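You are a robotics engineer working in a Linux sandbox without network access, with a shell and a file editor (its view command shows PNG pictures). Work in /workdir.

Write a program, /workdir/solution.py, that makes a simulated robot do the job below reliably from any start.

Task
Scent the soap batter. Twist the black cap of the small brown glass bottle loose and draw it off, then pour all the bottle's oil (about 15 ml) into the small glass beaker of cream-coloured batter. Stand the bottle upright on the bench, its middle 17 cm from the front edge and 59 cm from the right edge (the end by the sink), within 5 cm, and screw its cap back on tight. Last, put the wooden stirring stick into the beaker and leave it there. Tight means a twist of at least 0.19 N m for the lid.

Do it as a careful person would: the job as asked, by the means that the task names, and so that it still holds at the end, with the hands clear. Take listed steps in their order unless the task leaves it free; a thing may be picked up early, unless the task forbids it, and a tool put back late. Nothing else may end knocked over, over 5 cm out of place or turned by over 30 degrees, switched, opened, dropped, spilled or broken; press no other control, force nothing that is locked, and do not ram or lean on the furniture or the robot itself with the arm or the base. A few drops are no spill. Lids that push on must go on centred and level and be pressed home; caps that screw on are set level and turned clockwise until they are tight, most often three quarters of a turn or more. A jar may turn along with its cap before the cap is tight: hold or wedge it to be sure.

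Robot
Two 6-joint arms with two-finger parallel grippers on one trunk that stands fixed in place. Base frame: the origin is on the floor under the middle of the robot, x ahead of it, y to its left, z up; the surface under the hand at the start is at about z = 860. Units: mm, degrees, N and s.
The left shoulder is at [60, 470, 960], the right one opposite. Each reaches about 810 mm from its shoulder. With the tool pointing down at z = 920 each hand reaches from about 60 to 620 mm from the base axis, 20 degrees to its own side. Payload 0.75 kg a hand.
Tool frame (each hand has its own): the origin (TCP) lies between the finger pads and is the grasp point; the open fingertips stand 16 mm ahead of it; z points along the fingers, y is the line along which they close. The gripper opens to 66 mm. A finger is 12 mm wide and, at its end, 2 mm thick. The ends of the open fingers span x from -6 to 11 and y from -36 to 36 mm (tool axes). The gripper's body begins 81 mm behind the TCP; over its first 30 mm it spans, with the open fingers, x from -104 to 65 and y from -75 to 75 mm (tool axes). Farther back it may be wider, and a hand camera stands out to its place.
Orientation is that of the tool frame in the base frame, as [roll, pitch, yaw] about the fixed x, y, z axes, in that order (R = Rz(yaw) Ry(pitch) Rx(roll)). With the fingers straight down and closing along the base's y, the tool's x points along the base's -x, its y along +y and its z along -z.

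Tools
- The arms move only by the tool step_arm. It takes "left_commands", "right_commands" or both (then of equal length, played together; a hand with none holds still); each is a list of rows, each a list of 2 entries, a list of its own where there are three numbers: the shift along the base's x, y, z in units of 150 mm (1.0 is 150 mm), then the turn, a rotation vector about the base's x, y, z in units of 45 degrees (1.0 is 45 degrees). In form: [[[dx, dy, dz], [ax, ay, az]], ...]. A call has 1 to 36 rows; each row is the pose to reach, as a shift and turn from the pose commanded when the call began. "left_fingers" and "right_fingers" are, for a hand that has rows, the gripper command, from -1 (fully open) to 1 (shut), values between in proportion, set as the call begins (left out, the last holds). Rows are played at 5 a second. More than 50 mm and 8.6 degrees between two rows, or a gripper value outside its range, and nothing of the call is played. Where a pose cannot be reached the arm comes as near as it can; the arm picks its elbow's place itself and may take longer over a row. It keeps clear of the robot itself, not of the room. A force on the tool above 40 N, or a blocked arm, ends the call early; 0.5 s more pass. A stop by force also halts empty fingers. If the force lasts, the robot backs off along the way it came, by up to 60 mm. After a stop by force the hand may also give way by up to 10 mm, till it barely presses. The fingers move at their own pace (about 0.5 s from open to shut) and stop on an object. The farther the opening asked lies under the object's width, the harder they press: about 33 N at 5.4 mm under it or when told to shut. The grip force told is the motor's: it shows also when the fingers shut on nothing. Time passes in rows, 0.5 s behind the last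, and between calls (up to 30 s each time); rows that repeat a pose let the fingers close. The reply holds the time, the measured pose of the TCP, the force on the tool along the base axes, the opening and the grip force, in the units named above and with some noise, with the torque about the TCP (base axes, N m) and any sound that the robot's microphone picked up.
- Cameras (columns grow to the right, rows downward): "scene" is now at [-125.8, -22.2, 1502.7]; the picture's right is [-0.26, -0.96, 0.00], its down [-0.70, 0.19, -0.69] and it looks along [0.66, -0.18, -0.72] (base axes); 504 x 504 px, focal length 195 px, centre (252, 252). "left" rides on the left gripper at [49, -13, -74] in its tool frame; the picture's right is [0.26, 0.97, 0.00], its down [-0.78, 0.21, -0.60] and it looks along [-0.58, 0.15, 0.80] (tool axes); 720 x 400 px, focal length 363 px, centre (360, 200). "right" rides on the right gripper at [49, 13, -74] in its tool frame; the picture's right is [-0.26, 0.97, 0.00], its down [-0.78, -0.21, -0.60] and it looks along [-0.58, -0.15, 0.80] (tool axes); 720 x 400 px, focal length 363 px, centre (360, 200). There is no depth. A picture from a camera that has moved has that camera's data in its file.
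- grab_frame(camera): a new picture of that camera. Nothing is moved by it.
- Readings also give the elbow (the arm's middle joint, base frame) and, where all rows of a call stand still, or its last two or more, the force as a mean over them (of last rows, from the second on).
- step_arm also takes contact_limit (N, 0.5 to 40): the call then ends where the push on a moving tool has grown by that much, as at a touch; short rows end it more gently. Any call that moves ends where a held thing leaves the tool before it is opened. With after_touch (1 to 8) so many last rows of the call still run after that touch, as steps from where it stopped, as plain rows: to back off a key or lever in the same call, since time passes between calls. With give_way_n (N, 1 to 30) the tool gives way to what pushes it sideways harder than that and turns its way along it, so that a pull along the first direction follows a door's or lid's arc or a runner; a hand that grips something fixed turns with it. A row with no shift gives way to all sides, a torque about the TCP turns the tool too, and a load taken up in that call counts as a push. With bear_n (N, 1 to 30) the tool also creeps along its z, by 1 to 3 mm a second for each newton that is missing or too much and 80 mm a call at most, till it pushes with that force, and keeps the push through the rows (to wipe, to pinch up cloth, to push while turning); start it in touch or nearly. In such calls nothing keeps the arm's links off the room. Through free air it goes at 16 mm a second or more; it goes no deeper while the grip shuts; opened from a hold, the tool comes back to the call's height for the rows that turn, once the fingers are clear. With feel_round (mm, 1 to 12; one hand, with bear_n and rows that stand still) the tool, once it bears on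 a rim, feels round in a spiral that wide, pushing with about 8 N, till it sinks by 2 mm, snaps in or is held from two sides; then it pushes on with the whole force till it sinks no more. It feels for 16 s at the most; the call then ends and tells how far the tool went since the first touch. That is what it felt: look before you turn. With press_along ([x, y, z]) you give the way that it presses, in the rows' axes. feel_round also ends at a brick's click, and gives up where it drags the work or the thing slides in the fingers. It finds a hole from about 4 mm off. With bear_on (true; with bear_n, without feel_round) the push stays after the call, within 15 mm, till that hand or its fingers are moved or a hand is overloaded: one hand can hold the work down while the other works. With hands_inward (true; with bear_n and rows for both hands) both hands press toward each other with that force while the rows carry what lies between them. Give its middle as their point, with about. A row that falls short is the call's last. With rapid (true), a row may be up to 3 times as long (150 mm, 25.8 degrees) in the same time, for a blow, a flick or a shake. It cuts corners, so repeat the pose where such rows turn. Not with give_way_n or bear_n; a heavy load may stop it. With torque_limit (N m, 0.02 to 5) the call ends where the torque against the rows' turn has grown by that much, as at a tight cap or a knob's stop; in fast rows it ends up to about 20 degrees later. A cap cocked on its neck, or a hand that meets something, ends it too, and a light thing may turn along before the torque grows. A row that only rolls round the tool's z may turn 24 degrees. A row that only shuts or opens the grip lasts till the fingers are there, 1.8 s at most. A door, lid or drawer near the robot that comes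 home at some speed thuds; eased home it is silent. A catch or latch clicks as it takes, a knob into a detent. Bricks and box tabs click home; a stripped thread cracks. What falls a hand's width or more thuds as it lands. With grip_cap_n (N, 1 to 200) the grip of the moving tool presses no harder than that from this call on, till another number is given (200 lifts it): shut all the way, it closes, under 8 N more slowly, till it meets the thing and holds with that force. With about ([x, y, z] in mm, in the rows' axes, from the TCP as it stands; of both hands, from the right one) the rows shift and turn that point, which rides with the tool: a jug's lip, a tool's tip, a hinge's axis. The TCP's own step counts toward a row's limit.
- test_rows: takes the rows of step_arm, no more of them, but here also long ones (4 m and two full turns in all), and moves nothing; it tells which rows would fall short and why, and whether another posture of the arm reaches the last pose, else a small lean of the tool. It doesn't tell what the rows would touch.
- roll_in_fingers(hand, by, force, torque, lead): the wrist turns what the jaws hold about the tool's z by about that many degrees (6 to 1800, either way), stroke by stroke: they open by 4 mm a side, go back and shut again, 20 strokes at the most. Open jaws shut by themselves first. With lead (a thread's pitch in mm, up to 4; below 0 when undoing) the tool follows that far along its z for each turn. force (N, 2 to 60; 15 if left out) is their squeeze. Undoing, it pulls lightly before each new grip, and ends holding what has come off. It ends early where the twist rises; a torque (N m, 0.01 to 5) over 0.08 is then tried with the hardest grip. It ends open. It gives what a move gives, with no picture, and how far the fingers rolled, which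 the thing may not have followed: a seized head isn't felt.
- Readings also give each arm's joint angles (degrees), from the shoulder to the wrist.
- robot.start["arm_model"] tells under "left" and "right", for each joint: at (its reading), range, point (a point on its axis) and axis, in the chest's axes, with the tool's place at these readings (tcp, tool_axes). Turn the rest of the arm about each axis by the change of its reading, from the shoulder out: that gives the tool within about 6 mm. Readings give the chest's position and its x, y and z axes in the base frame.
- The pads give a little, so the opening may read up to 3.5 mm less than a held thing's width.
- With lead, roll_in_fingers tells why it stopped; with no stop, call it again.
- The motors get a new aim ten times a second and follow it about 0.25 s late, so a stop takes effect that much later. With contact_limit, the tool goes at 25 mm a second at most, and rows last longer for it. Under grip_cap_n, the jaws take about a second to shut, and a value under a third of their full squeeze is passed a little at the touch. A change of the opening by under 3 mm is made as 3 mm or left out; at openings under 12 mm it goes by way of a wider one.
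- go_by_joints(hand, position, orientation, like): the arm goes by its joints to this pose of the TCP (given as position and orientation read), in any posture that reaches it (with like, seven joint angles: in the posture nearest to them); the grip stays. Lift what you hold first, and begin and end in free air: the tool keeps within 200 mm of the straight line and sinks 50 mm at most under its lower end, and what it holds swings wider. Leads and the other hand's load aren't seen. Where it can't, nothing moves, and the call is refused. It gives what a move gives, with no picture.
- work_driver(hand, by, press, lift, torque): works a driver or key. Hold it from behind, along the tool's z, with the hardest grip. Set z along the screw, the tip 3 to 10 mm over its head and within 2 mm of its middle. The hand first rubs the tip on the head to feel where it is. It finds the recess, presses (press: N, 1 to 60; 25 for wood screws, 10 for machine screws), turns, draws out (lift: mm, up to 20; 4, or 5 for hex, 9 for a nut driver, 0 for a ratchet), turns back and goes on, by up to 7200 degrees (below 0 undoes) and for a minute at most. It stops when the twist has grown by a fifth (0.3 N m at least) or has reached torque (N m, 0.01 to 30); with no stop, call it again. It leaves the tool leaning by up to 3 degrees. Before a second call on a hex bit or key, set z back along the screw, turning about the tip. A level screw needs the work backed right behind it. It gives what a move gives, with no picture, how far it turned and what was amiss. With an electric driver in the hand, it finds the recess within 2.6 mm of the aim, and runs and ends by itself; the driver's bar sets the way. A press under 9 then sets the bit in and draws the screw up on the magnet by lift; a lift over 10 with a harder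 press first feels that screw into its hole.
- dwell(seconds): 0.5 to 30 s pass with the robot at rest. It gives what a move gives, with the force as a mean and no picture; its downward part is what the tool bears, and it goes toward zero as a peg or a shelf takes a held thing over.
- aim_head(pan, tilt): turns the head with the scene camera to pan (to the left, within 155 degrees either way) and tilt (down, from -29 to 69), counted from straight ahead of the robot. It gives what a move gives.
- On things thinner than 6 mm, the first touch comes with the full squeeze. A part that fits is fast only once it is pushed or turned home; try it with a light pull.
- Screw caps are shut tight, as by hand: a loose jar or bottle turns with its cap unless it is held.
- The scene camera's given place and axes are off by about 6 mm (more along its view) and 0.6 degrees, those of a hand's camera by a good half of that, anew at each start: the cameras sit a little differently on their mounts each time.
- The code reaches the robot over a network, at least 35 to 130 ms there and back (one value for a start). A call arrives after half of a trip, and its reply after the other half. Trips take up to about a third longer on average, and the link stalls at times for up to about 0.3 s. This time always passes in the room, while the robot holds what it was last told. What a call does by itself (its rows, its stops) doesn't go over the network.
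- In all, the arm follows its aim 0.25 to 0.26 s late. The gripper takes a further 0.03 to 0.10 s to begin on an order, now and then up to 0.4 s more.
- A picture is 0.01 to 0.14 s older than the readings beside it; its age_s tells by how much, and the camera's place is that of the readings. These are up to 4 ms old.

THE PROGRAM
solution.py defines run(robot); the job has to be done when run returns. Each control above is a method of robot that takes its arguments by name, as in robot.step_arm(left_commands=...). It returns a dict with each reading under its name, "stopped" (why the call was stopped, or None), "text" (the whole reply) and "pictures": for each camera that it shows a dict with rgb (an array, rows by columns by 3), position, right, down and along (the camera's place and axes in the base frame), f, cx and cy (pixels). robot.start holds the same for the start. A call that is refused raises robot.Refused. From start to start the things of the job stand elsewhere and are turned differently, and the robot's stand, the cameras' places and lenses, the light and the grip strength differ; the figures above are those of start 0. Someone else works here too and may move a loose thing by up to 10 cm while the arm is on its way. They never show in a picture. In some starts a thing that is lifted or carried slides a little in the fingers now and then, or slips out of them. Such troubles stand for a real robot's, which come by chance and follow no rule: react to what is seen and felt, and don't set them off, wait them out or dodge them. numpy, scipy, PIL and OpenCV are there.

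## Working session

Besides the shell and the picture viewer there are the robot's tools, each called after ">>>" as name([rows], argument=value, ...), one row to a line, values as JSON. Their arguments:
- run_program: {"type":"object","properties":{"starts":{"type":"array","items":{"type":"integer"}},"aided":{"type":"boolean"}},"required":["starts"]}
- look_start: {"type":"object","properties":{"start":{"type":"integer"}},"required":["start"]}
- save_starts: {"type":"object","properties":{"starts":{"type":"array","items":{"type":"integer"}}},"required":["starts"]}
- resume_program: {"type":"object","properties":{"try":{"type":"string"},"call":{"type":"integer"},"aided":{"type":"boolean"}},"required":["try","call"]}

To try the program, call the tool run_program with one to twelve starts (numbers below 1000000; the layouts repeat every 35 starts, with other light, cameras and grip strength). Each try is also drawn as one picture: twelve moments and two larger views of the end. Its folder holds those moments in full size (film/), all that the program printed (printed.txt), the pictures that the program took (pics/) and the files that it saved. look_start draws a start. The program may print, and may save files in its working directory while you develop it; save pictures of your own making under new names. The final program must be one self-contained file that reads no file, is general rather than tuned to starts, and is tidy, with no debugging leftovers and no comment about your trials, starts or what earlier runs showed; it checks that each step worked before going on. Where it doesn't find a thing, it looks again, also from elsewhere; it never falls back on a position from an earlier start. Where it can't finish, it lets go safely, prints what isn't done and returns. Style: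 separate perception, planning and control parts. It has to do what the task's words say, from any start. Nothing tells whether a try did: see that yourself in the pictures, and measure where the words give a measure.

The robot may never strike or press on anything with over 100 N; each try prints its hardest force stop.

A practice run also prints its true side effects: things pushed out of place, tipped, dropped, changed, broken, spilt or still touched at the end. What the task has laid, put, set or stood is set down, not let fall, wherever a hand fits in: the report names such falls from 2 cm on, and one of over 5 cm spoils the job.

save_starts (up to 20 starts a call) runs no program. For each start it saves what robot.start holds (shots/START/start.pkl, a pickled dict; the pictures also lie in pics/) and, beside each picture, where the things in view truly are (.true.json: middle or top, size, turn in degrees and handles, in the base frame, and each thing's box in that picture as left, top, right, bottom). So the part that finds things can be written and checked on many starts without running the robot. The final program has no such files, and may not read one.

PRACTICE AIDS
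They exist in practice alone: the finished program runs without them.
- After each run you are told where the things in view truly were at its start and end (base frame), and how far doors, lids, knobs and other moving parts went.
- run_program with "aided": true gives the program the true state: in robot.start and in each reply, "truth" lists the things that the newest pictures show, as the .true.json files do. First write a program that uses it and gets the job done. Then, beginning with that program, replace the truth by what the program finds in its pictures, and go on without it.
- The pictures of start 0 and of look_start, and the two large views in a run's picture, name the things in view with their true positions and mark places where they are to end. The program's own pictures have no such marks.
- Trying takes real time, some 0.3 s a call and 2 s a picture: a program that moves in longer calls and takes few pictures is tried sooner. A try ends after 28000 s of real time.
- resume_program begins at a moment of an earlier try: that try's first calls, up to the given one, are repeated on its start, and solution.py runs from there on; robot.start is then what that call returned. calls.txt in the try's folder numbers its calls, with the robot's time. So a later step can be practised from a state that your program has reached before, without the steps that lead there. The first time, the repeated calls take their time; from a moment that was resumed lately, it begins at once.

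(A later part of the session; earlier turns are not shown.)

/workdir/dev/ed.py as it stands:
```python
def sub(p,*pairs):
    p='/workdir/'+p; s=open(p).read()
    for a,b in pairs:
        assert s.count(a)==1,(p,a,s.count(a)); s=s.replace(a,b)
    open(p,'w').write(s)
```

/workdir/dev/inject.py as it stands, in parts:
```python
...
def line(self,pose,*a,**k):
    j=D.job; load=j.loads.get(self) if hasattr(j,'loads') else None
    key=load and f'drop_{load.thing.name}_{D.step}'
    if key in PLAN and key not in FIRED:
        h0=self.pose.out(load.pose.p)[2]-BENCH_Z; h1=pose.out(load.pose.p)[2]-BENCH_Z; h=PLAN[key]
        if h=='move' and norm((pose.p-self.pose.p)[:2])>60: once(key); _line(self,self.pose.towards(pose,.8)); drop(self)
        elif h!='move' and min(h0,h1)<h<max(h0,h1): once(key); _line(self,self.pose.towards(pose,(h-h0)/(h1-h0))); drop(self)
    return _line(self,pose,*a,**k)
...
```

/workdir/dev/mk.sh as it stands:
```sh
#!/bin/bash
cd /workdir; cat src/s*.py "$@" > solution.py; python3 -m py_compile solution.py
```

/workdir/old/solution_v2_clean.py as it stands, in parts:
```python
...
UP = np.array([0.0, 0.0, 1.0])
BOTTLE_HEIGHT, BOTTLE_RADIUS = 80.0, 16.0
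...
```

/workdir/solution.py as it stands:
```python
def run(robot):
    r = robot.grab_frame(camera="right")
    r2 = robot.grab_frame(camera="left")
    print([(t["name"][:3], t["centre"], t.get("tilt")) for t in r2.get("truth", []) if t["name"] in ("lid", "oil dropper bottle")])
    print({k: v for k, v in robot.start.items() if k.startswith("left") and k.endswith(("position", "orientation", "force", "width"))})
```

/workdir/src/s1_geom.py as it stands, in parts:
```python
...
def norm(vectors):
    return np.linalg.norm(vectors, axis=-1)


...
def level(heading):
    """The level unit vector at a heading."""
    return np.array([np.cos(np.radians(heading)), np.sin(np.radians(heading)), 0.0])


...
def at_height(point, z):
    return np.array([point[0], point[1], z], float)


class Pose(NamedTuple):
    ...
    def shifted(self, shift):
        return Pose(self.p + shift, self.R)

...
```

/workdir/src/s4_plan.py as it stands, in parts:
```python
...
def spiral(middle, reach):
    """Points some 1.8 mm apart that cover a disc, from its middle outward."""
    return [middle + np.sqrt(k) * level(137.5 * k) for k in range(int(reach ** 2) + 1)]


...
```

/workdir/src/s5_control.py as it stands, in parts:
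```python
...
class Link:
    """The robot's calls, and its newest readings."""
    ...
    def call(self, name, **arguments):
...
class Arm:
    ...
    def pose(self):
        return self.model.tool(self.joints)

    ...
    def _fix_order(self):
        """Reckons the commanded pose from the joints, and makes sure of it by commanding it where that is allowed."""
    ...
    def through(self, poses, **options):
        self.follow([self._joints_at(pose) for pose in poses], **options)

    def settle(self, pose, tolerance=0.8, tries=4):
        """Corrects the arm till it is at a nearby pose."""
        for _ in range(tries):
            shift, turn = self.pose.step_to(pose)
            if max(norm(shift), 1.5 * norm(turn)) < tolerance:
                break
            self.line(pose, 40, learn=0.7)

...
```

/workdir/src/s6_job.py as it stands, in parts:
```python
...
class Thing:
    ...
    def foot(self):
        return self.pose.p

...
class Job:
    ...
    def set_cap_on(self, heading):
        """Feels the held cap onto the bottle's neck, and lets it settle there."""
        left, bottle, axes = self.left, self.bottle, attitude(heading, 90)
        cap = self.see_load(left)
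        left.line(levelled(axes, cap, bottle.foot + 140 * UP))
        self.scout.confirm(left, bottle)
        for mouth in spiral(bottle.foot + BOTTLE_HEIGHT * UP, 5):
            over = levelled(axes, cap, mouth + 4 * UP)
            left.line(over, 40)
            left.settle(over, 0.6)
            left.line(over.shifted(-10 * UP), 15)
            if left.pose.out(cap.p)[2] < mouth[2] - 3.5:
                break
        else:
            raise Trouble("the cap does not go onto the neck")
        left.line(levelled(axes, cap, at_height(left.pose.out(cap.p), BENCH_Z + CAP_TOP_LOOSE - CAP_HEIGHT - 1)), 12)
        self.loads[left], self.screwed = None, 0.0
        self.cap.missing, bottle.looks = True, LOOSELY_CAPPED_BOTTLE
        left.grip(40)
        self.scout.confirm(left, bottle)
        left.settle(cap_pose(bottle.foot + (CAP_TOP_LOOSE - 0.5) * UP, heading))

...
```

>>> resume_program(try="036_start3043", call=162, aided=true)

```text
start 3043: the program ran to its end; ended at 358 s after 2 calls; force stops 0; side effects: scent is still touched; scent/cap is still touched; picture: runs/040_start3043/film.png
truly, at the start (base frame, mm): oil dropper bottle middle [330.0, 90.0, 900.0], turned -60.0 degrees; batter beaker middle [498.0, -53.0, 907.0], turned 130.0 degrees; soap bench top [675.0, 500.0, 860.0], turned -90.0 degrees; stirring stick middle [720.0, -330.0, 959.0], turned -90.0 degrees; lid middle [330.0, 90.0, 934.0], turned -60.0 degrees; kitchen scale tare button middle [524.0, 45.0, 879.0], slid to -0.0 (shut 0.0, open 2.0); soap mould middle [525.0, -200.0, 878.0], turned -90.0 degrees; rubber stamp middle [520.0, -330.0, 899.0], turned -90.0 degrees; kitchen scale middle [610.0, 100.0, 869.0], turned -90.0 degrees; fresh calendula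 soap bar middle [520.0, 325.0, 872.0], turned -96.0 degrees
truly, at the end (base frame, mm): oil dropper bottle middle [356.0, 35.0, 900.0], turned -60.0 degrees; batter beaker middle [498.0, -53.0, 907.0], turned 130.0 degrees; soap bench top [675.0, 500.0, 860.0], turned -90.0 degrees; stirring stick middle [720.0, -330.0, 959.0], turned -90.0 degrees; lid middle [357.0, 36.0, 949.0], turned -87.0 degrees; kitchen scale middle [610.0, 100.0, 869.0], turned -90.0 degrees; soap mould middle [525.0, -200.0, 878.0], turned -90.0 degrees; fresh calendula soap bar middle [520.0, 325.0, 872.0], turned -96.0 degrees; soap mould middle [630.0, -240.0, 878.0], turned -90.0 degrees; measuring jug middle [720.0, -100.0, 932.0], turned 110.0 degrees; rubber stamp middle [520.0, -330.0, 899.0], turned -90.0 degrees; pink pigment pump middle [753.0, 1.0, 1004.0], slid to -0.0 (shut 0.0, open 13.0); pink pigment bottle middle [765.0, -5.0, 916.0], turned -115.0 degrees
truly, parts that move: kitchen scale tare button slides from 0 (shut) to 2 (open) mm: -0 at the start, -0 to -0 on the way, -0 at the end; pink pigment pump slides from 0 (shut) to 13 (open) mm: -0 at the start, -0 to -0 on the way, -0 at the end
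[('oil', [356.0, 35.0, 900.0], 0), ('lid', [357.0, 36.0, 949.0], 0)]
{'left_position': [357.7, 42.1, 958.6], 'left_orientation': [-177.4, 0.6, 80.4], 'left_contact_force': [2.2, -2.5, 2.7], 'left_grip_width': 22.5, 'left_finger_force': 33.3}
```

```bash
cd /workdir && cat > dev/u33.py <<'E'
import glob,re,numpy as np
np.set_printoptions(precision=1,suppress=True,linewidth=200)
num=r'-?\d+\.?\d*'
import sys
for f in sorted(glob.glob('/workdir/runs/*/log.txt')):
    if f.split('/')[-2][:3]<sys.argv[1]: continue
    for sec in open(f).read().split('== set_cap_on')[1:]:
        sec=sec.split('\n== ')[0]; L=sec.split('\n')
        try:
            cap=[float(x) for x in re.findall(num,[l for l in L if 'find_in_hand' in l][0].split('[')[1])]
            k=[i for i,l in enumerate(L) if 'loc OPEN_' in l][0]; foot=np.array([float(x) for x in re.findall(num,L[k].split('[')[1])[:3]])
            err=L[k].split('err')[-1]
        except Exception as e: continue
        rows=[l for l in L[k+1:] if ' follow l' in l]
        P=np.array([[float(x) for x in re.findall(num,l.split('[')[1])[:3]] for l in rows]); T=[float(l.split()[1]) for l in rows]
        P=P-[foot[0],foot[1],940+cap[2]]
        print(f.split('/')[-2],len(rows),err,' '.join('%.1f,%.1f,%.1f'%tuple(p)+' |' for p in P[:14]))
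E
python3 dev/u33.py 026 | cut -c1-260
```

```text
026_start15 8 [-0.2  0.4  0. ] -0.6,-0.8,3.3 | 0.2,-1.4,3.7 | 0.4,-1.1,-5.8 | 0.4,-0.4,-12.5 | -0.9,0.4,-11.7 | 0.6,-0.2,-9.2 | 0.4,0.3,-11.8 | -0.6,-0.3,-10.7 |
026_start17 11 [0.4 1.2 0. ] -0.6,-0.6,4.7 | -0.6,-0.6,1.8 | -0.1,-0.9,5.7 | 0.2,-1.2,4.9 | -0.4,-0.5,3.6 | 0.0,-0.7,-6.1 | 0.2,0.1,-12.1 | -0.7,0.2,-13.3 | 0.1,-1.0,-10.6 | 0.9,-0.1,-12.1 | 0.1,-1.0,-11.8 |
026_start25 10 [-0.9 -0.   0. ] -0.7,-0.2,1.5 | -0.6,-0.7,2.3 | 1.7,-0.6,6.5 | -0.7,0.1,4.7 | -0.1,-1.5,1.5 | -0.3,-1.2,-2.2 | -1.4,0.4,5.0 | -1.0,-0.1,4.1 | -0.5,-0.6,-6.7 | -0.4,-0.3,-11.8 |
026_start30 11 [ 0.8 -0.1  0. ] 0.4,-0.6,4.6 | 0.9,-0.2,1.4 | -0.1,-1.8,7.4 | 0.3,-0.4,1.8 | -0.9,0.7,-0.3 | -0.2,0.1,-6.0 | -0.4,0.4,-10.9 | -1.2,1.0,-11.8 | 0.0,-0.2,-12.7 | -0.3,0.2,-10.2 | -0.4,0.3,-9.7 |
027_start36 11 [1.1 0.7 0. ] 0.3,-1.9,3.0 | 0.8,-1.0,2.5 | -0.4,-0.2,3.7 | 0.6,-1.5,4.4 | -1.0,-0.2,2.5 | -0.2,-0.3,-5.8 | 0.1,0.2,-9.1 | -0.6,0.4,-10.6 | -0.7,0.1,-13.2 | 0.6,-0.2,-11.0 | -0.8,0.1,-11.0 |
027_start42 7 [1.4 1.6 0. ] -0.1,-1.0,1.7 | 0.0,-1.2,5.8 | -0.1,-1.0,3.6 | -0.7,-1.0,-6.2 | -0.2,-0.6,-12.7 | 0.0,0.0,-12.3 | 0.0,0.0,-10.6 |
027_start45 8 [1.7 0.9 0. ] 0.1,0.7,1.3 | 0.7,0.3,4.5 | -0.2,-2.0,2.4 | -0.3,-0.4,1.4 | 0.1,-1.4,3.9 | 0.1,-1.4,-6.0 | -0.4,-1.5,-10.9 | 0.4,-1.0,-11.9 |
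027_start46 9 [ 0.1 -1.1  0. ] -1.1,0.1,3.5 | -0.1,-0.1,2.7 | 0.2,-1.7,2.9 | 0.4,-0.4,4.3 | 0.5,-0.3,3.5 | -0.1,-0.3,-7.5 | 0.2,0.4,-12.0 | 1.0,0.3,-13.5 | 0.8,0.5,-12.1 |
027_start47 6 [ 0.5 -1.6  0. ] 0.7,-1.9,3.0 | 0.4,-1.7,2.6 | 0.2,-1.1,3.3 | -0.2,-1.5,3.8 | 0.2,-0.9,-7.8 | 0.2,-0.3,-11.4 |
027_start48 20 [ 0.5 -0.3  0. ] -0.7,0.3,2.7 | 0.4,-1.7,5.1 | -0.7,-0.2,4.5 | 1.0,-0.9,2.9 | -0.2,-1.1,2.9 | 0.2,-1.6,-0.2 | -1.6,0.5,2.3 | -1.0,0.0,4.2 | -0.4,-1.4,-0.2 | 0.7,-2.7,4.7 | 0.1,-2.6,3.6 | 0.5,-3.0,-0.2 | 1.0,1.8,1.7 | -0.1,0.8,2.1 |
027_start51 9 [-0.7 -1.4  0. ] -0.5,-0.4,3.0 | 0.6,0.4,5.2 | -0.3,-1.2,2.9 | 0.0,-0.9,3.2 | 0.4,-1.1,4.3 | 0.0,-0.5,-6.5 | 0.5,0.4,-11.3 | -1.0,0.0,-11.6 | -0.3,-0.8,-12.2 |
027_start53 5 [0.3 0.8 0. ] 0.4,-1.2,3.1 | 0.0,-0.8,3.5 | 0.4,-0.8,3.9 | -0.2,-0.3,-6.7 | -0.5,0.0,-12.2 |
028_start0 5 [-1.6  0.2  0. ] 0.2,-1.1,3.3 | 0.1,-1.4,3.3 | -0.1,-0.7,4.1 | -0.6,0.1,-5.4 | -0.5,0.0,-11.2 |
028_start2 4 [-1.7 -0.   0. ] -1.9,-1.1,1.5 | 0.2,-1.0,3.6 | -0.2,-0.6,-9.4 | -0.6,-0.6,-11.7 |
028_start4 11 [0.7 0.  0. ] -1.6,-1.0,1.3 | -0.6,-0.6,5.2 | -0.1,-1.2,3.0 | -0.8,0.0,4.4 | 0.1,-1.3,3.6 | -0.7,-1.3,-7.1 | -0.6,-1.1,-10.2 | -0.6,-0.1,-13.5 | 1.3,-2.1,-11.3 | 0.4,-0.6,-13.0 | 0.3,-1.3,-12.1 |
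028_start5 10 [-1.3  0.5  0. ] 0.2,-1.3,3.9 | 0.4,-2.0,4.5 | -1.1,0.0,4.4 | -0.6,-0.2,4.1 | -0.4,-1.6,4.3 | 0.6,-1.9,-0.7 | -1.1,0.7,5.0 | -0.6,0.1,4.0 | -0.3,-0.2,-7.5 | 0.4,-0.1,-12.0 |
030_start1053 13 [-0.3 -0.3  0. ] 0.1,-1.6,1.8 | -0.4,-0.2,1.6 | 0.3,-0.3,4.8 | 0.4,-1.4,4.3 | 0.1,-0.4,3.6 | 0.9,-1.8,-0.5 | -1.9,1.2,5.7 | -1.9,1.0,3.7 | -0.7,-0.5,3.0 | -0.4,0.0,4.4 | -1.6,0.8,4.5 | -0.6,0.5,-7.9 | -0.3,0.5,-11.8 |
030_start1056 18 [ 1.5 -0.3  0. ] -0.4,-1.9,4.1 | -0.1,-2.4,4.3 | 0.3,-1.2,4.0 | 0.7,-1.7,0.2 | -0.8,-1.6,4.6 | -1.4,0.3,3.9 | -0.8,-1.6,4.6 | -0.8,-0.7,4.7 | -1.3,-0.1,2.9 | -0.2,-1.2,0.0 | -0.3,-3.7,2.6 | 0.7,-2.4,3.8 | -0.1,-3.7,3.6 | -0.4,-2.8,4.1 |
030_start1058 25 [-0.6 -0.9  0. ] -1.6,-0.1,3.6 | -0.8,0.0,4.9 | -0.7,-0.4,3.5 | -1.2,-1.3,3.4 | -0.8,-1.5,4.8 | -0.4,-1.5,0.7 | -0.3,-0.4,4.5 | -1.0,0.5,4.8 | -2.0,-1.3,3.0 | -2.0,0.1,3.2 | -1.7,-1.5,5.7 | 0.0,-1.8,0.6 | -0.5,-2.3,2.9 | 0.1,-1.8,3.6 |
030_start1059 8 [-1.2 -0.1  0. ] -0.5,-1.9,3.0 | -0.1,-1.4,3.7 | -0.6,-1.4,-6.5 | -0.2,-0.5,-11.1 | -0.3,-0.9,-10.7 | -0.6,0.1,-10.6 | 0.1,0.9,-11.1 | -0.7,-1.5,-10.2 |
030_start1064 37 [0.7 1.2 0. ] 1.4,-1.4,2.5 | -1.1,-1.1,5.3 | -0.2,-0.1,1.5 | 0.0,-2.7,2.9 | -0.3,-1.8,3.8 | 0.7,-2.3,-0.2 | -1.8,-0.2,4.3 | -0.9,-1.2,4.2 | -1.1,0.5,4.5 | -0.8,0.2,3.7 | -1.4,-0.4,3.9 | -0.1,-1.2,-0.3 | -1.5,-1.8,4.6 | 0.4,-3.3,3.6 |
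030_start1076 17 [0.1 0.5 0. ] 0.5,-2.1,4.4 | 1.8,-0.6,3.5 | 0.4,0.4,5.4 | -0.5,-1.9,2.5 | 0.4,-0.1,4.0 | 0.7,-0.9,-1.3 | -0.8,-0.6,5.2 | -1.3,0.6,1.9 | 0.0,-0.5,4.2 | -0.4,-0.8,4.3 | -1.0,0.0,4.4 | -0.9,0.9,-5.8 | -1.1,1.7,-12.6 | -2.6,1.2,-12.2 |
030_start1077 4 [ 0.  -0.8  0. ] -1.3,1.3,5.6 | -0.3,-0.5,3.8 | -0.3,-0.3,-6.9 | 0.0,0.5,-11.1 |
030_start1078 11 [0.2 0.4 0. ] -0.1,1.8,4.0 | 0.5,2.4,3.2 | -0.5,0.5,4.9 | 0.8,1.6,3.9 | 0.1,1.9,4.2 | 0.0,0.7,-6.3 | 0.3,1.3,-13.1 | 0.7,1.2,-15.5 | 0.3,0.5,-13.7 | -1.2,0.7,-15.5 | -0.7,1.2,-15.3 |
031_start1079 7 [ 1.4 -1.2  0. ] 0.2,-0.7,5.8 | 0.3,-1.5,3.8 | 0.8,-0.6,3.9 | -0.5,-0.3,4.5 | 0.3,0.0,3.8 | 0.2,-0.8,-7.7 | 0.3,0.0,-11.6 |
031_start1081 6 [-0.6 -0.3  0. ] 0.1,-1.5,1.5 | 0.3,-1.4,5.2 | -0.1,-1.0,3.4 | -0.1,-1.8,3.8 | 0.5,-1.0,-7.6 | 0.2,-0.8,-11.8 |
031_start1082 10 [0.7 0.2 0. ] 0.1,-0.4,3.0 | -0.5,-1.4,2.8 | -0.1,-0.6,3.3 | 0.0,-0.6,3.7 | 0.3,-1.0,-7.9 | 0.3,-0.8,-10.5 | -0.2,-0.9,-11.1 | -0.4,-0.4,-13.6 | 0.8,-0.8,-10.9 | 0.1,0.1,-12.2 |
031_start1083 7 [0.8 0.1 0. ] -1.0,-1.4,2.6 | 0.0,-1.2,2.7 | -0.4,-0.6,2.3 | -0.4,-0.6,3.1 | -0.3,-1.2,4.7 | 0.8,-0.8,-6.7 | 0.7,-0.6,-11.1 |
031_start1084 8 [1.3 2.3 0. ] -0.1,-0.1,1.8 | -0.7,-1.2,3.3 | -0.3,0.4,4.7 | 0.0,-1.2,3.4 | -0.5,0.2,3.9 | -0.3,0.5,-8.2 | 0.0,0.5,-12.3 | -0.6,-1.0,-12.2 |
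031_start70015 27 [-0.3  0.7  0. ] 1.1,-0.9,3.5 | -0.3,-0.7,2.8 | 0.2,-1.0,3.4 | 0.0,-1.3,3.7 | -0.1,-0.2,4.0 | 1.2,-1.4,0.9 | -0.1,-1.2,7.0 | 0.5,-0.3,6.9 | -0.8,-0.4,1.1 | -0.6,0.3,5.2 | -0.9,0.4,4.8 | 0.3,-0.9,0.6 | 0.4,-3.7,8.5 | 0.9,-3.3,4.1 |
031_start70017 9 [-0.9  1.   0. ] -0.9,-0.9,3.9 | 0.2,-1.6,5.0 | -0.4,-0.9,3.3 | -0.2,-0.9,4.0 | 0.7,-1.9,0.5 | 0.3,-1.5,4.1 | -1.0,-0.3,3.6 | -0.8,-0.2,-7.3 | -0.3,-0.3,-11.0 |
031_start70030 8 [1.4 0.3 0. ] -0.1,-1.4,6.7 | 0.6,-1.3,4.9 | -0.3,-0.5,4.6 | -0.3,-0.4,5.4 | 0.0,-1.4,5.9 | -0.4,-1.0,-7.8 | -0.2,-0.3,-10.8 | 0.2,-0.4,-11.8 |Traceback (most recent call last):
  File "/workdir/dev/u33.py", line 16, in <module>
    P=P-[foot[0],foot[1],940+cap[2]]
      ~^~~~~~~~~~~~~~~~~~~~~~~~~~~~~
ValueError: operands could not be broadcast together with shapes (0,) (3,) 
```

```bash
cd /workdir && cat > dev/probe2.py <<'E'

np.set_printoptions(precision=1,suppress=True,linewidth=200)
def run(robot):
    link=Link(robot); pics={s:link.call('grab_frame',camera=s)['pictures'][s] for s in ('left','right')}; link.readings['pictures']=pics
    left,right=Arm(link,'left'),Arm(link,'right')
    def truth():
        T={t['name']:t for t in robot.grab_frame(camera='left').get('truth',[])}
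        return [(T[n]['centre'],T[n]['tilt']) for n in ('lid','oil dropper bottle') if n in T]
    p0=left.pose; rim=p0.shifted([0.5,0.7,-1]); r0=right.pose.p; print(p0.p,truth())
    rng=np.random.default_rng(1)
    for k in range(24):
        off=rng.choice([1.5,2.5,3.5])*level(rng.uniform(0,360)); depth=(3,6)[k%2]
        left.line(Pose(at_height(left.pose.p,rim.p[2]+6),rim.R),30)
        over=rim.shifted(off+4*UP); left.line(over,40); left.settle(over,0.8,2); left.line(over.shifted(-10*UP),15)
        s=f'{k} off{off[:2]} d{depth} land{left.pose.p-rim.p}'
        for r in (1.2,2.2,3.2,4.2):
            if left.pose.p[2]<rim.p[2]-3.5: break
            left.through([rim.shifted(off+r*level(a)-depth*UP) for a in range(0,360,30)])
            s+=f' r{r}{left.pose.p-rim.p}'
        print(s,'OK' if left.pose.p[2]<rim.p[2]-3.5 else 'NO','R',right.pose.p-r0, truth() if k%6==5 else '')
E
dev/mk.sh dev/probe2.py
```

```text
(no output)
```

>>> resume_program(try="036_start3043", call=146, aided=true)

```text
start 3043: the program ran to its end; ended at 744 s after 189 calls; force stops 0; side effects: scent is still touched; scent/cap is still touched; picture: runs/041_start3043/film.png
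truly, at the start (base frame, mm): oil dropper bottle middle [330.0, 90.0, 900.0], turned -60.0 degrees; batter beaker middle [498.0, -53.0, 907.0], turned 130.0 degrees; soap bench top [675.0, 500.0, 860.0], turned -90.0 degrees; stirring stick middle [720.0, -330.0, 959.0], turned -90.0 degrees; lid middle [330.0, 90.0, 934.0], turned -60.0 degrees; kitchen scale tare button middle [524.0, 45.0, 879.0], slid to -0.0 (shut 0.0, open 2.0); soap mould middle [525.0, -200.0, 878.0], turned -90.0 degrees; rubber stamp middle [520.0, -330.0, 899.0], turned -90.0 degrees; kitchen scale middle [610.0, 100.0, 869.0], turned -90.0 degrees; fresh calendula soap bar middle [520.0, 325.0, 872.0], turned -96.0 degrees
truly, at the end (base frame, mm): oil dropper bottle middle [356.0, 36.0, 900.0], turned -60.0 degrees; batter beaker middle [498.0, -53.0, 907.0], turned 130.0 degrees; soap bench top [675.0, 500.0, 860.0], turned -90.0 degrees; stirring stick middle [720.0, -330.0, 959.0], turned -90.0 degrees; lid middle [360.0, 31.0, 949.0], turned -87.0 degrees; kitchen scale middle [610.0, 100.0, 869.0], turned -90.0 degrees; soap mould middle [525.0, -200.0, 878.0], turned -90.0 degrees; fresh calendula soap bar middle [520.0, 325.0, 872.0], turned -96.0 degrees; measuring jug middle [720.0, -100.0, 932.0], turned 110.0 degrees; soap mould middle [630.0, -240.0, 878.0], turned -90.0 degrees; pink pigment pump middle [753.0, 1.0, 1004.0], slid to -0.0 (shut 0.0, open 13.0); rubber stamp middle [520.0, -330.0, 899.0], turned -90.0 degrees; pink pigment bottle middle [765.0, -5.0, 916.0], turned -115.0 degrees
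truly, parts that move: kitchen scale tare button slides from 0 (shut) to 2 (open) mm: -0 at the start, -0 to -0 on the way, -0 at the end; pink pigment pump slides from 0 (shut) to 13 (open) mm: -0 at the start, -0 to -0 on the way, -0 at the end
2[-1.  -2.1 -0.1] r4.2[-0.4 -3.5 -0.2] NO R [-0.1  0.3 -0.3] [([355.0, 32.0, 949.0], 0), ([355.0, 36.0, 900.0], 0)]
6 off[ 0.  -1.5] d3 land[ 0.9 -1.9 -0.1] r1.2[-1.1 -1.8 -0.2] r2.2[ 1.3 -0.3 -4.9] OK R [-0.   0.3 -0.3] 
7 off[-1.5 -0.4] d6 land[-0.7 -0.7 -0.1] r1.2[-0.9 -0.6 -0.1] r2.2[-0.4 -0.7 -0.1] r3.2[ 0.8 -0.9 -8.2] OK R [-0.2  0.4 -0.3] 
8 off[ 0.8 -3.4] d3 land[ 0.9 -4.1 -0.4] r1.2[-0.2 -4.4 -0.3] r2.2[ 1.5 -4.6 -0.4] r3.2[ 3.2 -2.9 -5.1] OK R [ 2.  -0.9 -0.3] 
9 off[-0.5  1.4] d6 land[ 0.4  1.1 -0.3] r1.2[-0.8 -0.2 -0.4] r2.2[ 0.3  0.3 -0.3] r3.2[ 2.9 -0.1  0. ] r4.2[ 2.2  0.2 -8.3] OK R [ 1.5 -0.7 -0.4] 
10 off[1.  1.1] d3 land[ 1.3  0.5 -0.4] r1.2[ 1.6  0.4 -1.8] r2.2[ 0.7  1.  -3.5] r3.2[ 1.6 -0.8 -1.8] r4.2[ 2.  -1.2 -5.6] OK R [ 0.4 -0.1 -0.5] 
11 off[-2.1  1.4] d6 land[-1.   0.9 -0.5] r1.2[-1.7  0.7 -0.5] r2.2[-0.7  0.7 -0.4] r3.2[ 0.6 -0.3 -7.1] OK R [-0.6  0.6 -0.4] [([355.0, 36.0, 942.0], 1), ([355.0, 37.0, 900.0], 0)]
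12 off[-0.3  3.5] d3 land[ 0.1  2.8 -0.4] r1.2[-0.1  2.4 -0.2] r2.2[ 0.2  4.8 -0.2] r3.2[3.2 2.4 0.3] r4.2[ 1.4  0.7 -1.9] NO R [-0.1  0.2 -0.3] 
13 off[ 0.  -1.5] d6 land[ 0.3 -1.3 -0.1] r1.2[ 1.3 -1.2 -8.3] OK R [ 0.1  0.1 -0.3] 
14 off[-1.5  0.1] d3 land[-1.1  0.2 -0.7] r1.2[-1.8 -1.7 -0.4] r2.2[ 0.2  0.4 -4.7] OK R [ 0.1  0.3 -0.4] 
15 off[ 1.5 -0.2] d6 land[ 2.5 -1.2 -0.4] r1.2[ 1.3  0.2 -5.8] OK R [ 0.1  0.3 -0.4] 
16 off[-0.6 -3.5] d3 land[-0.7 -3.  -0.3] r1.2[-1.7 -5.1 -0.3] r2.2[ 1.5 -3.  -0.2] r3.2[ 2.4 -2.2 -3.9] OK R [ 1.4 -0.5 -0.3] 
17 off[-3.4 -0.9] d6 land[-3.2 -1.4 -0.6] r1.2[-3.2 -2.1 -0.4] r2.2[-2.8 -2.6 -0.2] r3.2[-2.1 -2.8 -0.3] r4.2[ 0.1 -3.4 -0.2] NO R [ 1.4 -0.7 -0.4] [([355.0, 32.0, 949.0], 0), ([357.0, 35.0, 900.0], 0)]
18 off[1.9 3. ] d3 land[ 2.5  3.2 -0.6] r1.2[ 2.2  1.6 -0.2] r2.2[3.1 2.7 0.1] r3.2[3.5 1.8 0.2] r4.2[ 2.3 -0.  -3.3] NO R [ 1.  -0.3 -0.4] 
19 off[ 1.5 -0.3] d6 land[ 1.7 -0.1 -6.9] OK R [ 0.8 -0.3 -0.4] 
20 off[1.9 1.7] d3 land[ 2.4  0.8 -0.4] r1.2[ 2.2 -0.1 -4.7] OK R [ 0.8 -0.3 -0.4] 
21 off[-1.8 -1.8] d6 land[-1.7 -1.9 -0.3] r1.2[-1.5 -3.1 -0.4] r2.2[ 0.3 -4.1 -0.2] r3.2[-0.4 -4.  -0.2] r4.2[ 1.  -4.5  0.6] NO R [ 1.  -0.5 -0.4] 
22 off[-1.9 -1.6] d3 land[-1.1 -1.8 -0.7] r1.2[-2.4 -3.2  1.7] r2.2[ 0.7 -2.3 -0.2] r3.2[ 1.1 -1.7 -3.5] r4.2[ 1.3 -1.7 -3.8] OK R [ 0.2 -0.3 -0.5] 
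23 off[ 3.  -1.7] d6 land[ 3.  -1.9 -0.3] r1.2[ 3.2 -2.9 -0.3] r2.2[ 5.  -2.6  0.2] r3.2[ 6.1 -2.8 -0.3] r4.2[ 5.5 -4.5  0.1] NO R [ 0.4 -0.3 -0.5] [([360.0, 31.0, 949.0], 0), ([356.0, 36.0, 900.0], 0)]
```

```bash
cd /workdir && cat > dev/probe2.py <<'E'

np.set_printoptions(precision=1,suppress=True,linewidth=200)
def run(robot):
    link=Link(robot); pics={s:link.call('grab_frame',camera=s)['pictures'][s] for s in ('left','right')}; link.readings['pictures']=pics
    left,right=Arm(link,'left'),Arm(link,'right')
    def truth():
        T={t['name']:t for t in robot.grab_frame(camera='left').get('truth',[])}
        return [(T[n]['centre'],T[n]['tilt']) for n in ('lid','oil dropper bottle') if n in T]
    p0=left.pose; rim=p0.shifted([1.2,0.5,-1]); r0=right.pose.p
    rng=np.random.default_rng(1)
    for k in range(16):
        off=rng.choice([1.5,2.5,3.5])*level(rng.uniform(0,360)); bear=(3,8)[k%2]
        left.line(Pose(at_height(left.pose.p,rim.p[2]+6),rim.R),30)
        over=rim.shifted(off+4*UP); left.line(over,40); left.settle(over,0.8,2); left.line(over.shifted(-10*UP),15)
        s=f'{k} b{bear} land{left.pose.p-rim.p}'
        if left.pose.p[2]>rim.p[2]-3.5:
            t=link.readings['time_s']; r=link.call('step_arm',left_commands=[[[0,0,0],[0,0,0]]]*3,bear_n=bear,feel_round=4)
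            s+=f' {r["time_s"]-t:.0f}s {left.pose.p-rim.p}'
            if k<3: s+=str([l for l in r['text'].split('\n') if not l.startswith(('left_','right_','time_s','chest','head'))])[:200]
            left._fix_order()
        print(s,'OK' if left.pose.p[2]<rim.p[2]-3.5 else 'NO','R',right.pose.p-r0)
    print(truth())
E
dev/mk.sh dev/probe2.py
```

```text
(no output)
```

>>> resume_program(try="036_start3043", call=146, aided=true)

```text
start 3043: the program ran to its end; ended at 712 s after 109 calls; force stops 0; side effects: scent is still touched; scent/cap is still touched; picture: runs/042_start3043/film.png
truly, at the start (base frame, mm): oil dropper bottle middle [330.0, 90.0, 900.0], turned -60.0 degrees; batter beaker middle [498.0, -53.0, 907.0], turned 130.0 degrees; soap bench top [675.0, 500.0, 860.0], turned -90.0 degrees; stirring stick middle [720.0, -330.0, 959.0], turned -90.0 degrees; lid middle [330.0, 90.0, 934.0], turned -60.0 degrees; kitchen scale tare button middle [524.0, 45.0, 879.0], slid to -0.0 (shut 0.0, open 2.0); soap mould middle [525.0, -200.0, 878.0], turned -90.0 degrees; rubber stamp middle [520.0, -330.0, 899.0], turned -90.0 degrees; kitchen scale middle [610.0, 100.0, 869.0], turned -90.0 degrees; fresh calendula soap bar middle [520.0, 325.0, 872.0], turned -96.0 degrees
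truly, at the end (base frame, mm): oil dropper bottle middle [347.0, 41.0, 900.0], turned -64.0 degrees; batter beaker middle [498.0, -53.0, 907.0], turned 130.0 degrees; soap bench top [675.0, 500.0, 860.0], turned -90.0 degrees; stirring stick middle [720.0, -330.0, 959.0], turned -90.0 degrees; lid middle [354.0, 35.0, 949.0], turned -88.0 degrees; kitchen scale middle [610.0, 100.0, 869.0], turned -90.0 degrees; soap mould middle [525.0, -200.0, 878.0], turned -90.0 degrees; fresh calendula soap bar middle [520.0, 325.0, 872.0], turned -96.0 degrees; fresh juniper soap bar middle [625.0, 260.0, 872.0], turned -5.0 degrees; measuring jug middle [720.0, -100.0, 932.0], turned 110.0 degrees; soap mould middle [630.0, -240.0, 878.0], turned -90.0 degrees; pink pigment pump middle [753.0, 1.0, 1004.0], slid to -0.0 (shut 0.0, open 13.0); rubber stamp middle [520.0, -330.0, 899.0], turned -90.0 degrees; pink pigment bottle middle [765.0, -5.0, 916.0], turned -115.0 degrees
truly, parts that move: kitchen scale tare button slides from 0 (shut) to 2 (open) mm: -0 at the start, -0 to -0 on the way, -0 at the end; pink pigment pump slides from 0 (shut) to 13 (open) mm: -0 at the start, -0 to -0 on the way, -0 at the end
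0 b3 land[ 2.9 -1.2 -0.4] 8s [ -3.4   2.  -11.9]["left joints allow a turn about the tool's z of: [130.0, -220.0]", 'the left tool went since the first touch: [-6.3, 3.1, -11.5]', 'stopped in row 3 (left hand): it sank and bears again, or is held f OK R [-2.3  1.3 -0.1]
1 b8 land[ 2.2  1.7 -0.3] 17s [-1.3  2.7 -0.7]["left joints allow a turn about the tool's z of: [120.0, -220.0]", 'the left tool went since the first touch: [-4.3, 1.9, -0.1]'] NO R [-3.7  2.1 -0.4]
2 b3 land[-0.8  2.7 -0.3] 11s [ -6.8   4.2 -11.7]["left joints allow a turn about the tool's z of: [130.0, -220.0]", 'the left tool went since the first touch: [-6.1, 2.0, -11.4]', 'stopped in row 3 (left hand): it sank and bears again, or is held f OK R [-6.2  3.8 -0.2]
3 b8 land[-2.3  1.3 -0.1] 17s [-7.1  3.  -0.6] NO R [-7.5  4.3 -0.5]
4 b3 land[-1.7  0.6 -0.5] 15s [-11.1   0.7  -0.6] NO R [-7.8  4.5 -0.4]
5 b8 land[-3.  -1.9 -0.4] 17s [-7.1 -0.  -0.8] NO R [-8.2  4.8 -0.2]
6 b3 land[ 0.3 -2.  -0.3] 17s [ 2.9 -3.8 -0.5] NO R [-7.   4.  -0.5]
7 b8 land[-1.3 -0.4 -0.7] 17s [-6.2  0.8 -0.9] NO R [-7.8  4.6 -0.4]
8 b3 land[ 1.3 -3.7 -0.8] 17s [ 9.1 -3.6 -1. ] NO R [-4.9  2.9 -0.6]
9 b8 land[-0.2  1.8 -0.6] 17s [-5.1  2.3 -0.7] NO R [-7.   4.  -0.5]
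10 b3 land[ 1.4  0.7 -0.6] 15s [ 7.7  8.  -0.7] NO R [-5.7  3.3 -0.4]
11 b8 land[-0.7  1.4 -0.6] 17s [-5.7  2.4 -0.9] NO R [-8.3  4.6 -0.7]
12 b3 land[ 0.2  2.8 -0.6] 14s [-9.4  3.  -0.9] NO R [-7.6  4.7 -0.4]
13 b8 land[ 1.  -1.8 -1. ] 17s [-4.2 -0.8 -1.2] NO R [-8.4  4.8 -0.5]
14 b3 land[-1.  -0.2 -0.8] 14s [-10.3   0.6  -0.8] NO R [-8.   4.6 -0.3]
15 b8 land[ 1.9 -0.8 -0.5] 17s [-1.8  0.  -1.2] NO R [-8.2  4.9 -0.4]
[([354.0, 35.0, 949.0], 1), ([347.0, 41.0, 900.0], 0)]
```

```bash
cd /workdir && python3 - <<'E'
import numpy as np
rng=np.random.default_rng(0); N=200000
def sim(r,name,tail=1.5):
    k=np.arange(len(r)); P=r[:,None]*np.c_[np.cos(np.radians(137.5*k)),np.sin(np.radians(137.5*k))]
    out=[]
    for sb,sn,c in ((.55,.55,1.05),(.7,.4,1.0),(1.5,.55,1.05)):
        b=rng.normal(0,sb,(N,1,2)); hit=np.linalg.norm(P+b+rng.normal(0,sn,(N,len(r),2)),axis=2)<c
        out.append(f'first {hit[:,0].mean():.2f} fail {1-hit.any(1).mean():.4f} n {np.where(hit.any(1),hit.argmax(1)+1,len(r)).mean():.1f}')
    print(name,' | '.join(out))
k=np.arange(26.)
for s in (1,.8,.7,.6,.5): sim(s*np.sqrt(k),f'sqrt {s}')
for s in (.12,.15,.18): sim(s*k,f'lin {s}')
E
```

```text
sqrt 1 first 0.60 fail 0.1305 n 4.8 | first 0.54 fail 0.1391 n 5.2 | first 0.19 fail 0.1974 n 9.3
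sqrt 0.8 first 0.60 fail 0.0540 n 3.2 | first 0.54 fail 0.0525 n 3.5 | first 0.20 fail 0.1021 n 8.2
sqrt 0.7 first 0.60 fail 0.0252 n 2.6 | first 0.54 fail 0.0218 n 2.9 | first 0.19 fail 0.0814 n 8.2
sqrt 0.6 first 0.60 fail 0.0081 n 2.2 | first 0.54 fail 0.0062 n 2.6 | first 0.20 fail 0.0833 n 8.6
sqrt 0.5 first 0.60 fail 0.0014 n 2.0 | first 0.54 fail 0.0014 n 2.6 | first 0.19 fail 0.1123 n 9.3
lin 0.12 first 0.60 fail 0.0006 n 2.0 | first 0.54 fail 0.0025 n 3.0 | first 0.19 fail 0.1179 n 10.5
lin 0.15 first 0.60 fail 0.0019 n 2.0 | first 0.54 fail 0.0051 n 2.9 | first 0.19 fail 0.0976 n 9.8
lin 0.18 first 0.60 fail 0.0045 n 2.0 | first 0.54 fail 0.0099 n 2.8 | first 0.19 fail 0.1080 n 9.4
```

```bash
cd /workdir && cat > /tmp/e.py <<'E'
exec(open('dev/ed.py').read())
sub('src/s4_plan.py',
('''    """Points some 1.8 mm apart that cover a disc, from its middle outward."""
    return [middle + np.sqrt(k) * level(137.5 * k) for k in range(int(reach ** 2) + 1)]
''','''    """Points about 1 mm apart that cover a disc, from its middle outward."""
    return [middle + np.sqrt(k / np.pi) * level(137.5 * k) for k in range(int(np.pi * reach ** 2) + 1)]
'''))
sub('src/s6_job.py',('spiral(bottle.foot + BOTTLE_HEIGHT * UP, 5)','spiral(bottle.foot + BOTTLE_HEIGHT * UP, 3)'))
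E
python3 /tmp/e.py && dev/mk.sh && diff solution.py old/solution_v2_clean.py; cp solution.py old/solution_v3_clean.py
```

```text
829,830c829,830
<     """Points about 1 mm apart that cover a disc, from its middle outward."""
<     return [middle + np.sqrt(k / np.pi) * level(137.5 * k) for k in range(int(np.pi * reach ** 2) + 1)]
---
>     """Points some 1.8 mm apart that cover a disc, from its middle outward."""
>     return [middle + np.sqrt(k) * level(137.5 * k) for k in range(int(reach ** 2) + 1)]
1569c1569
<         for mouth in spiral(bottle.foot + BOTTLE_HEIGHT * UP, 3):
---
>         for mouth in spiral(bottle.foot + BOTTLE_HEIGHT * UP, 5):
```

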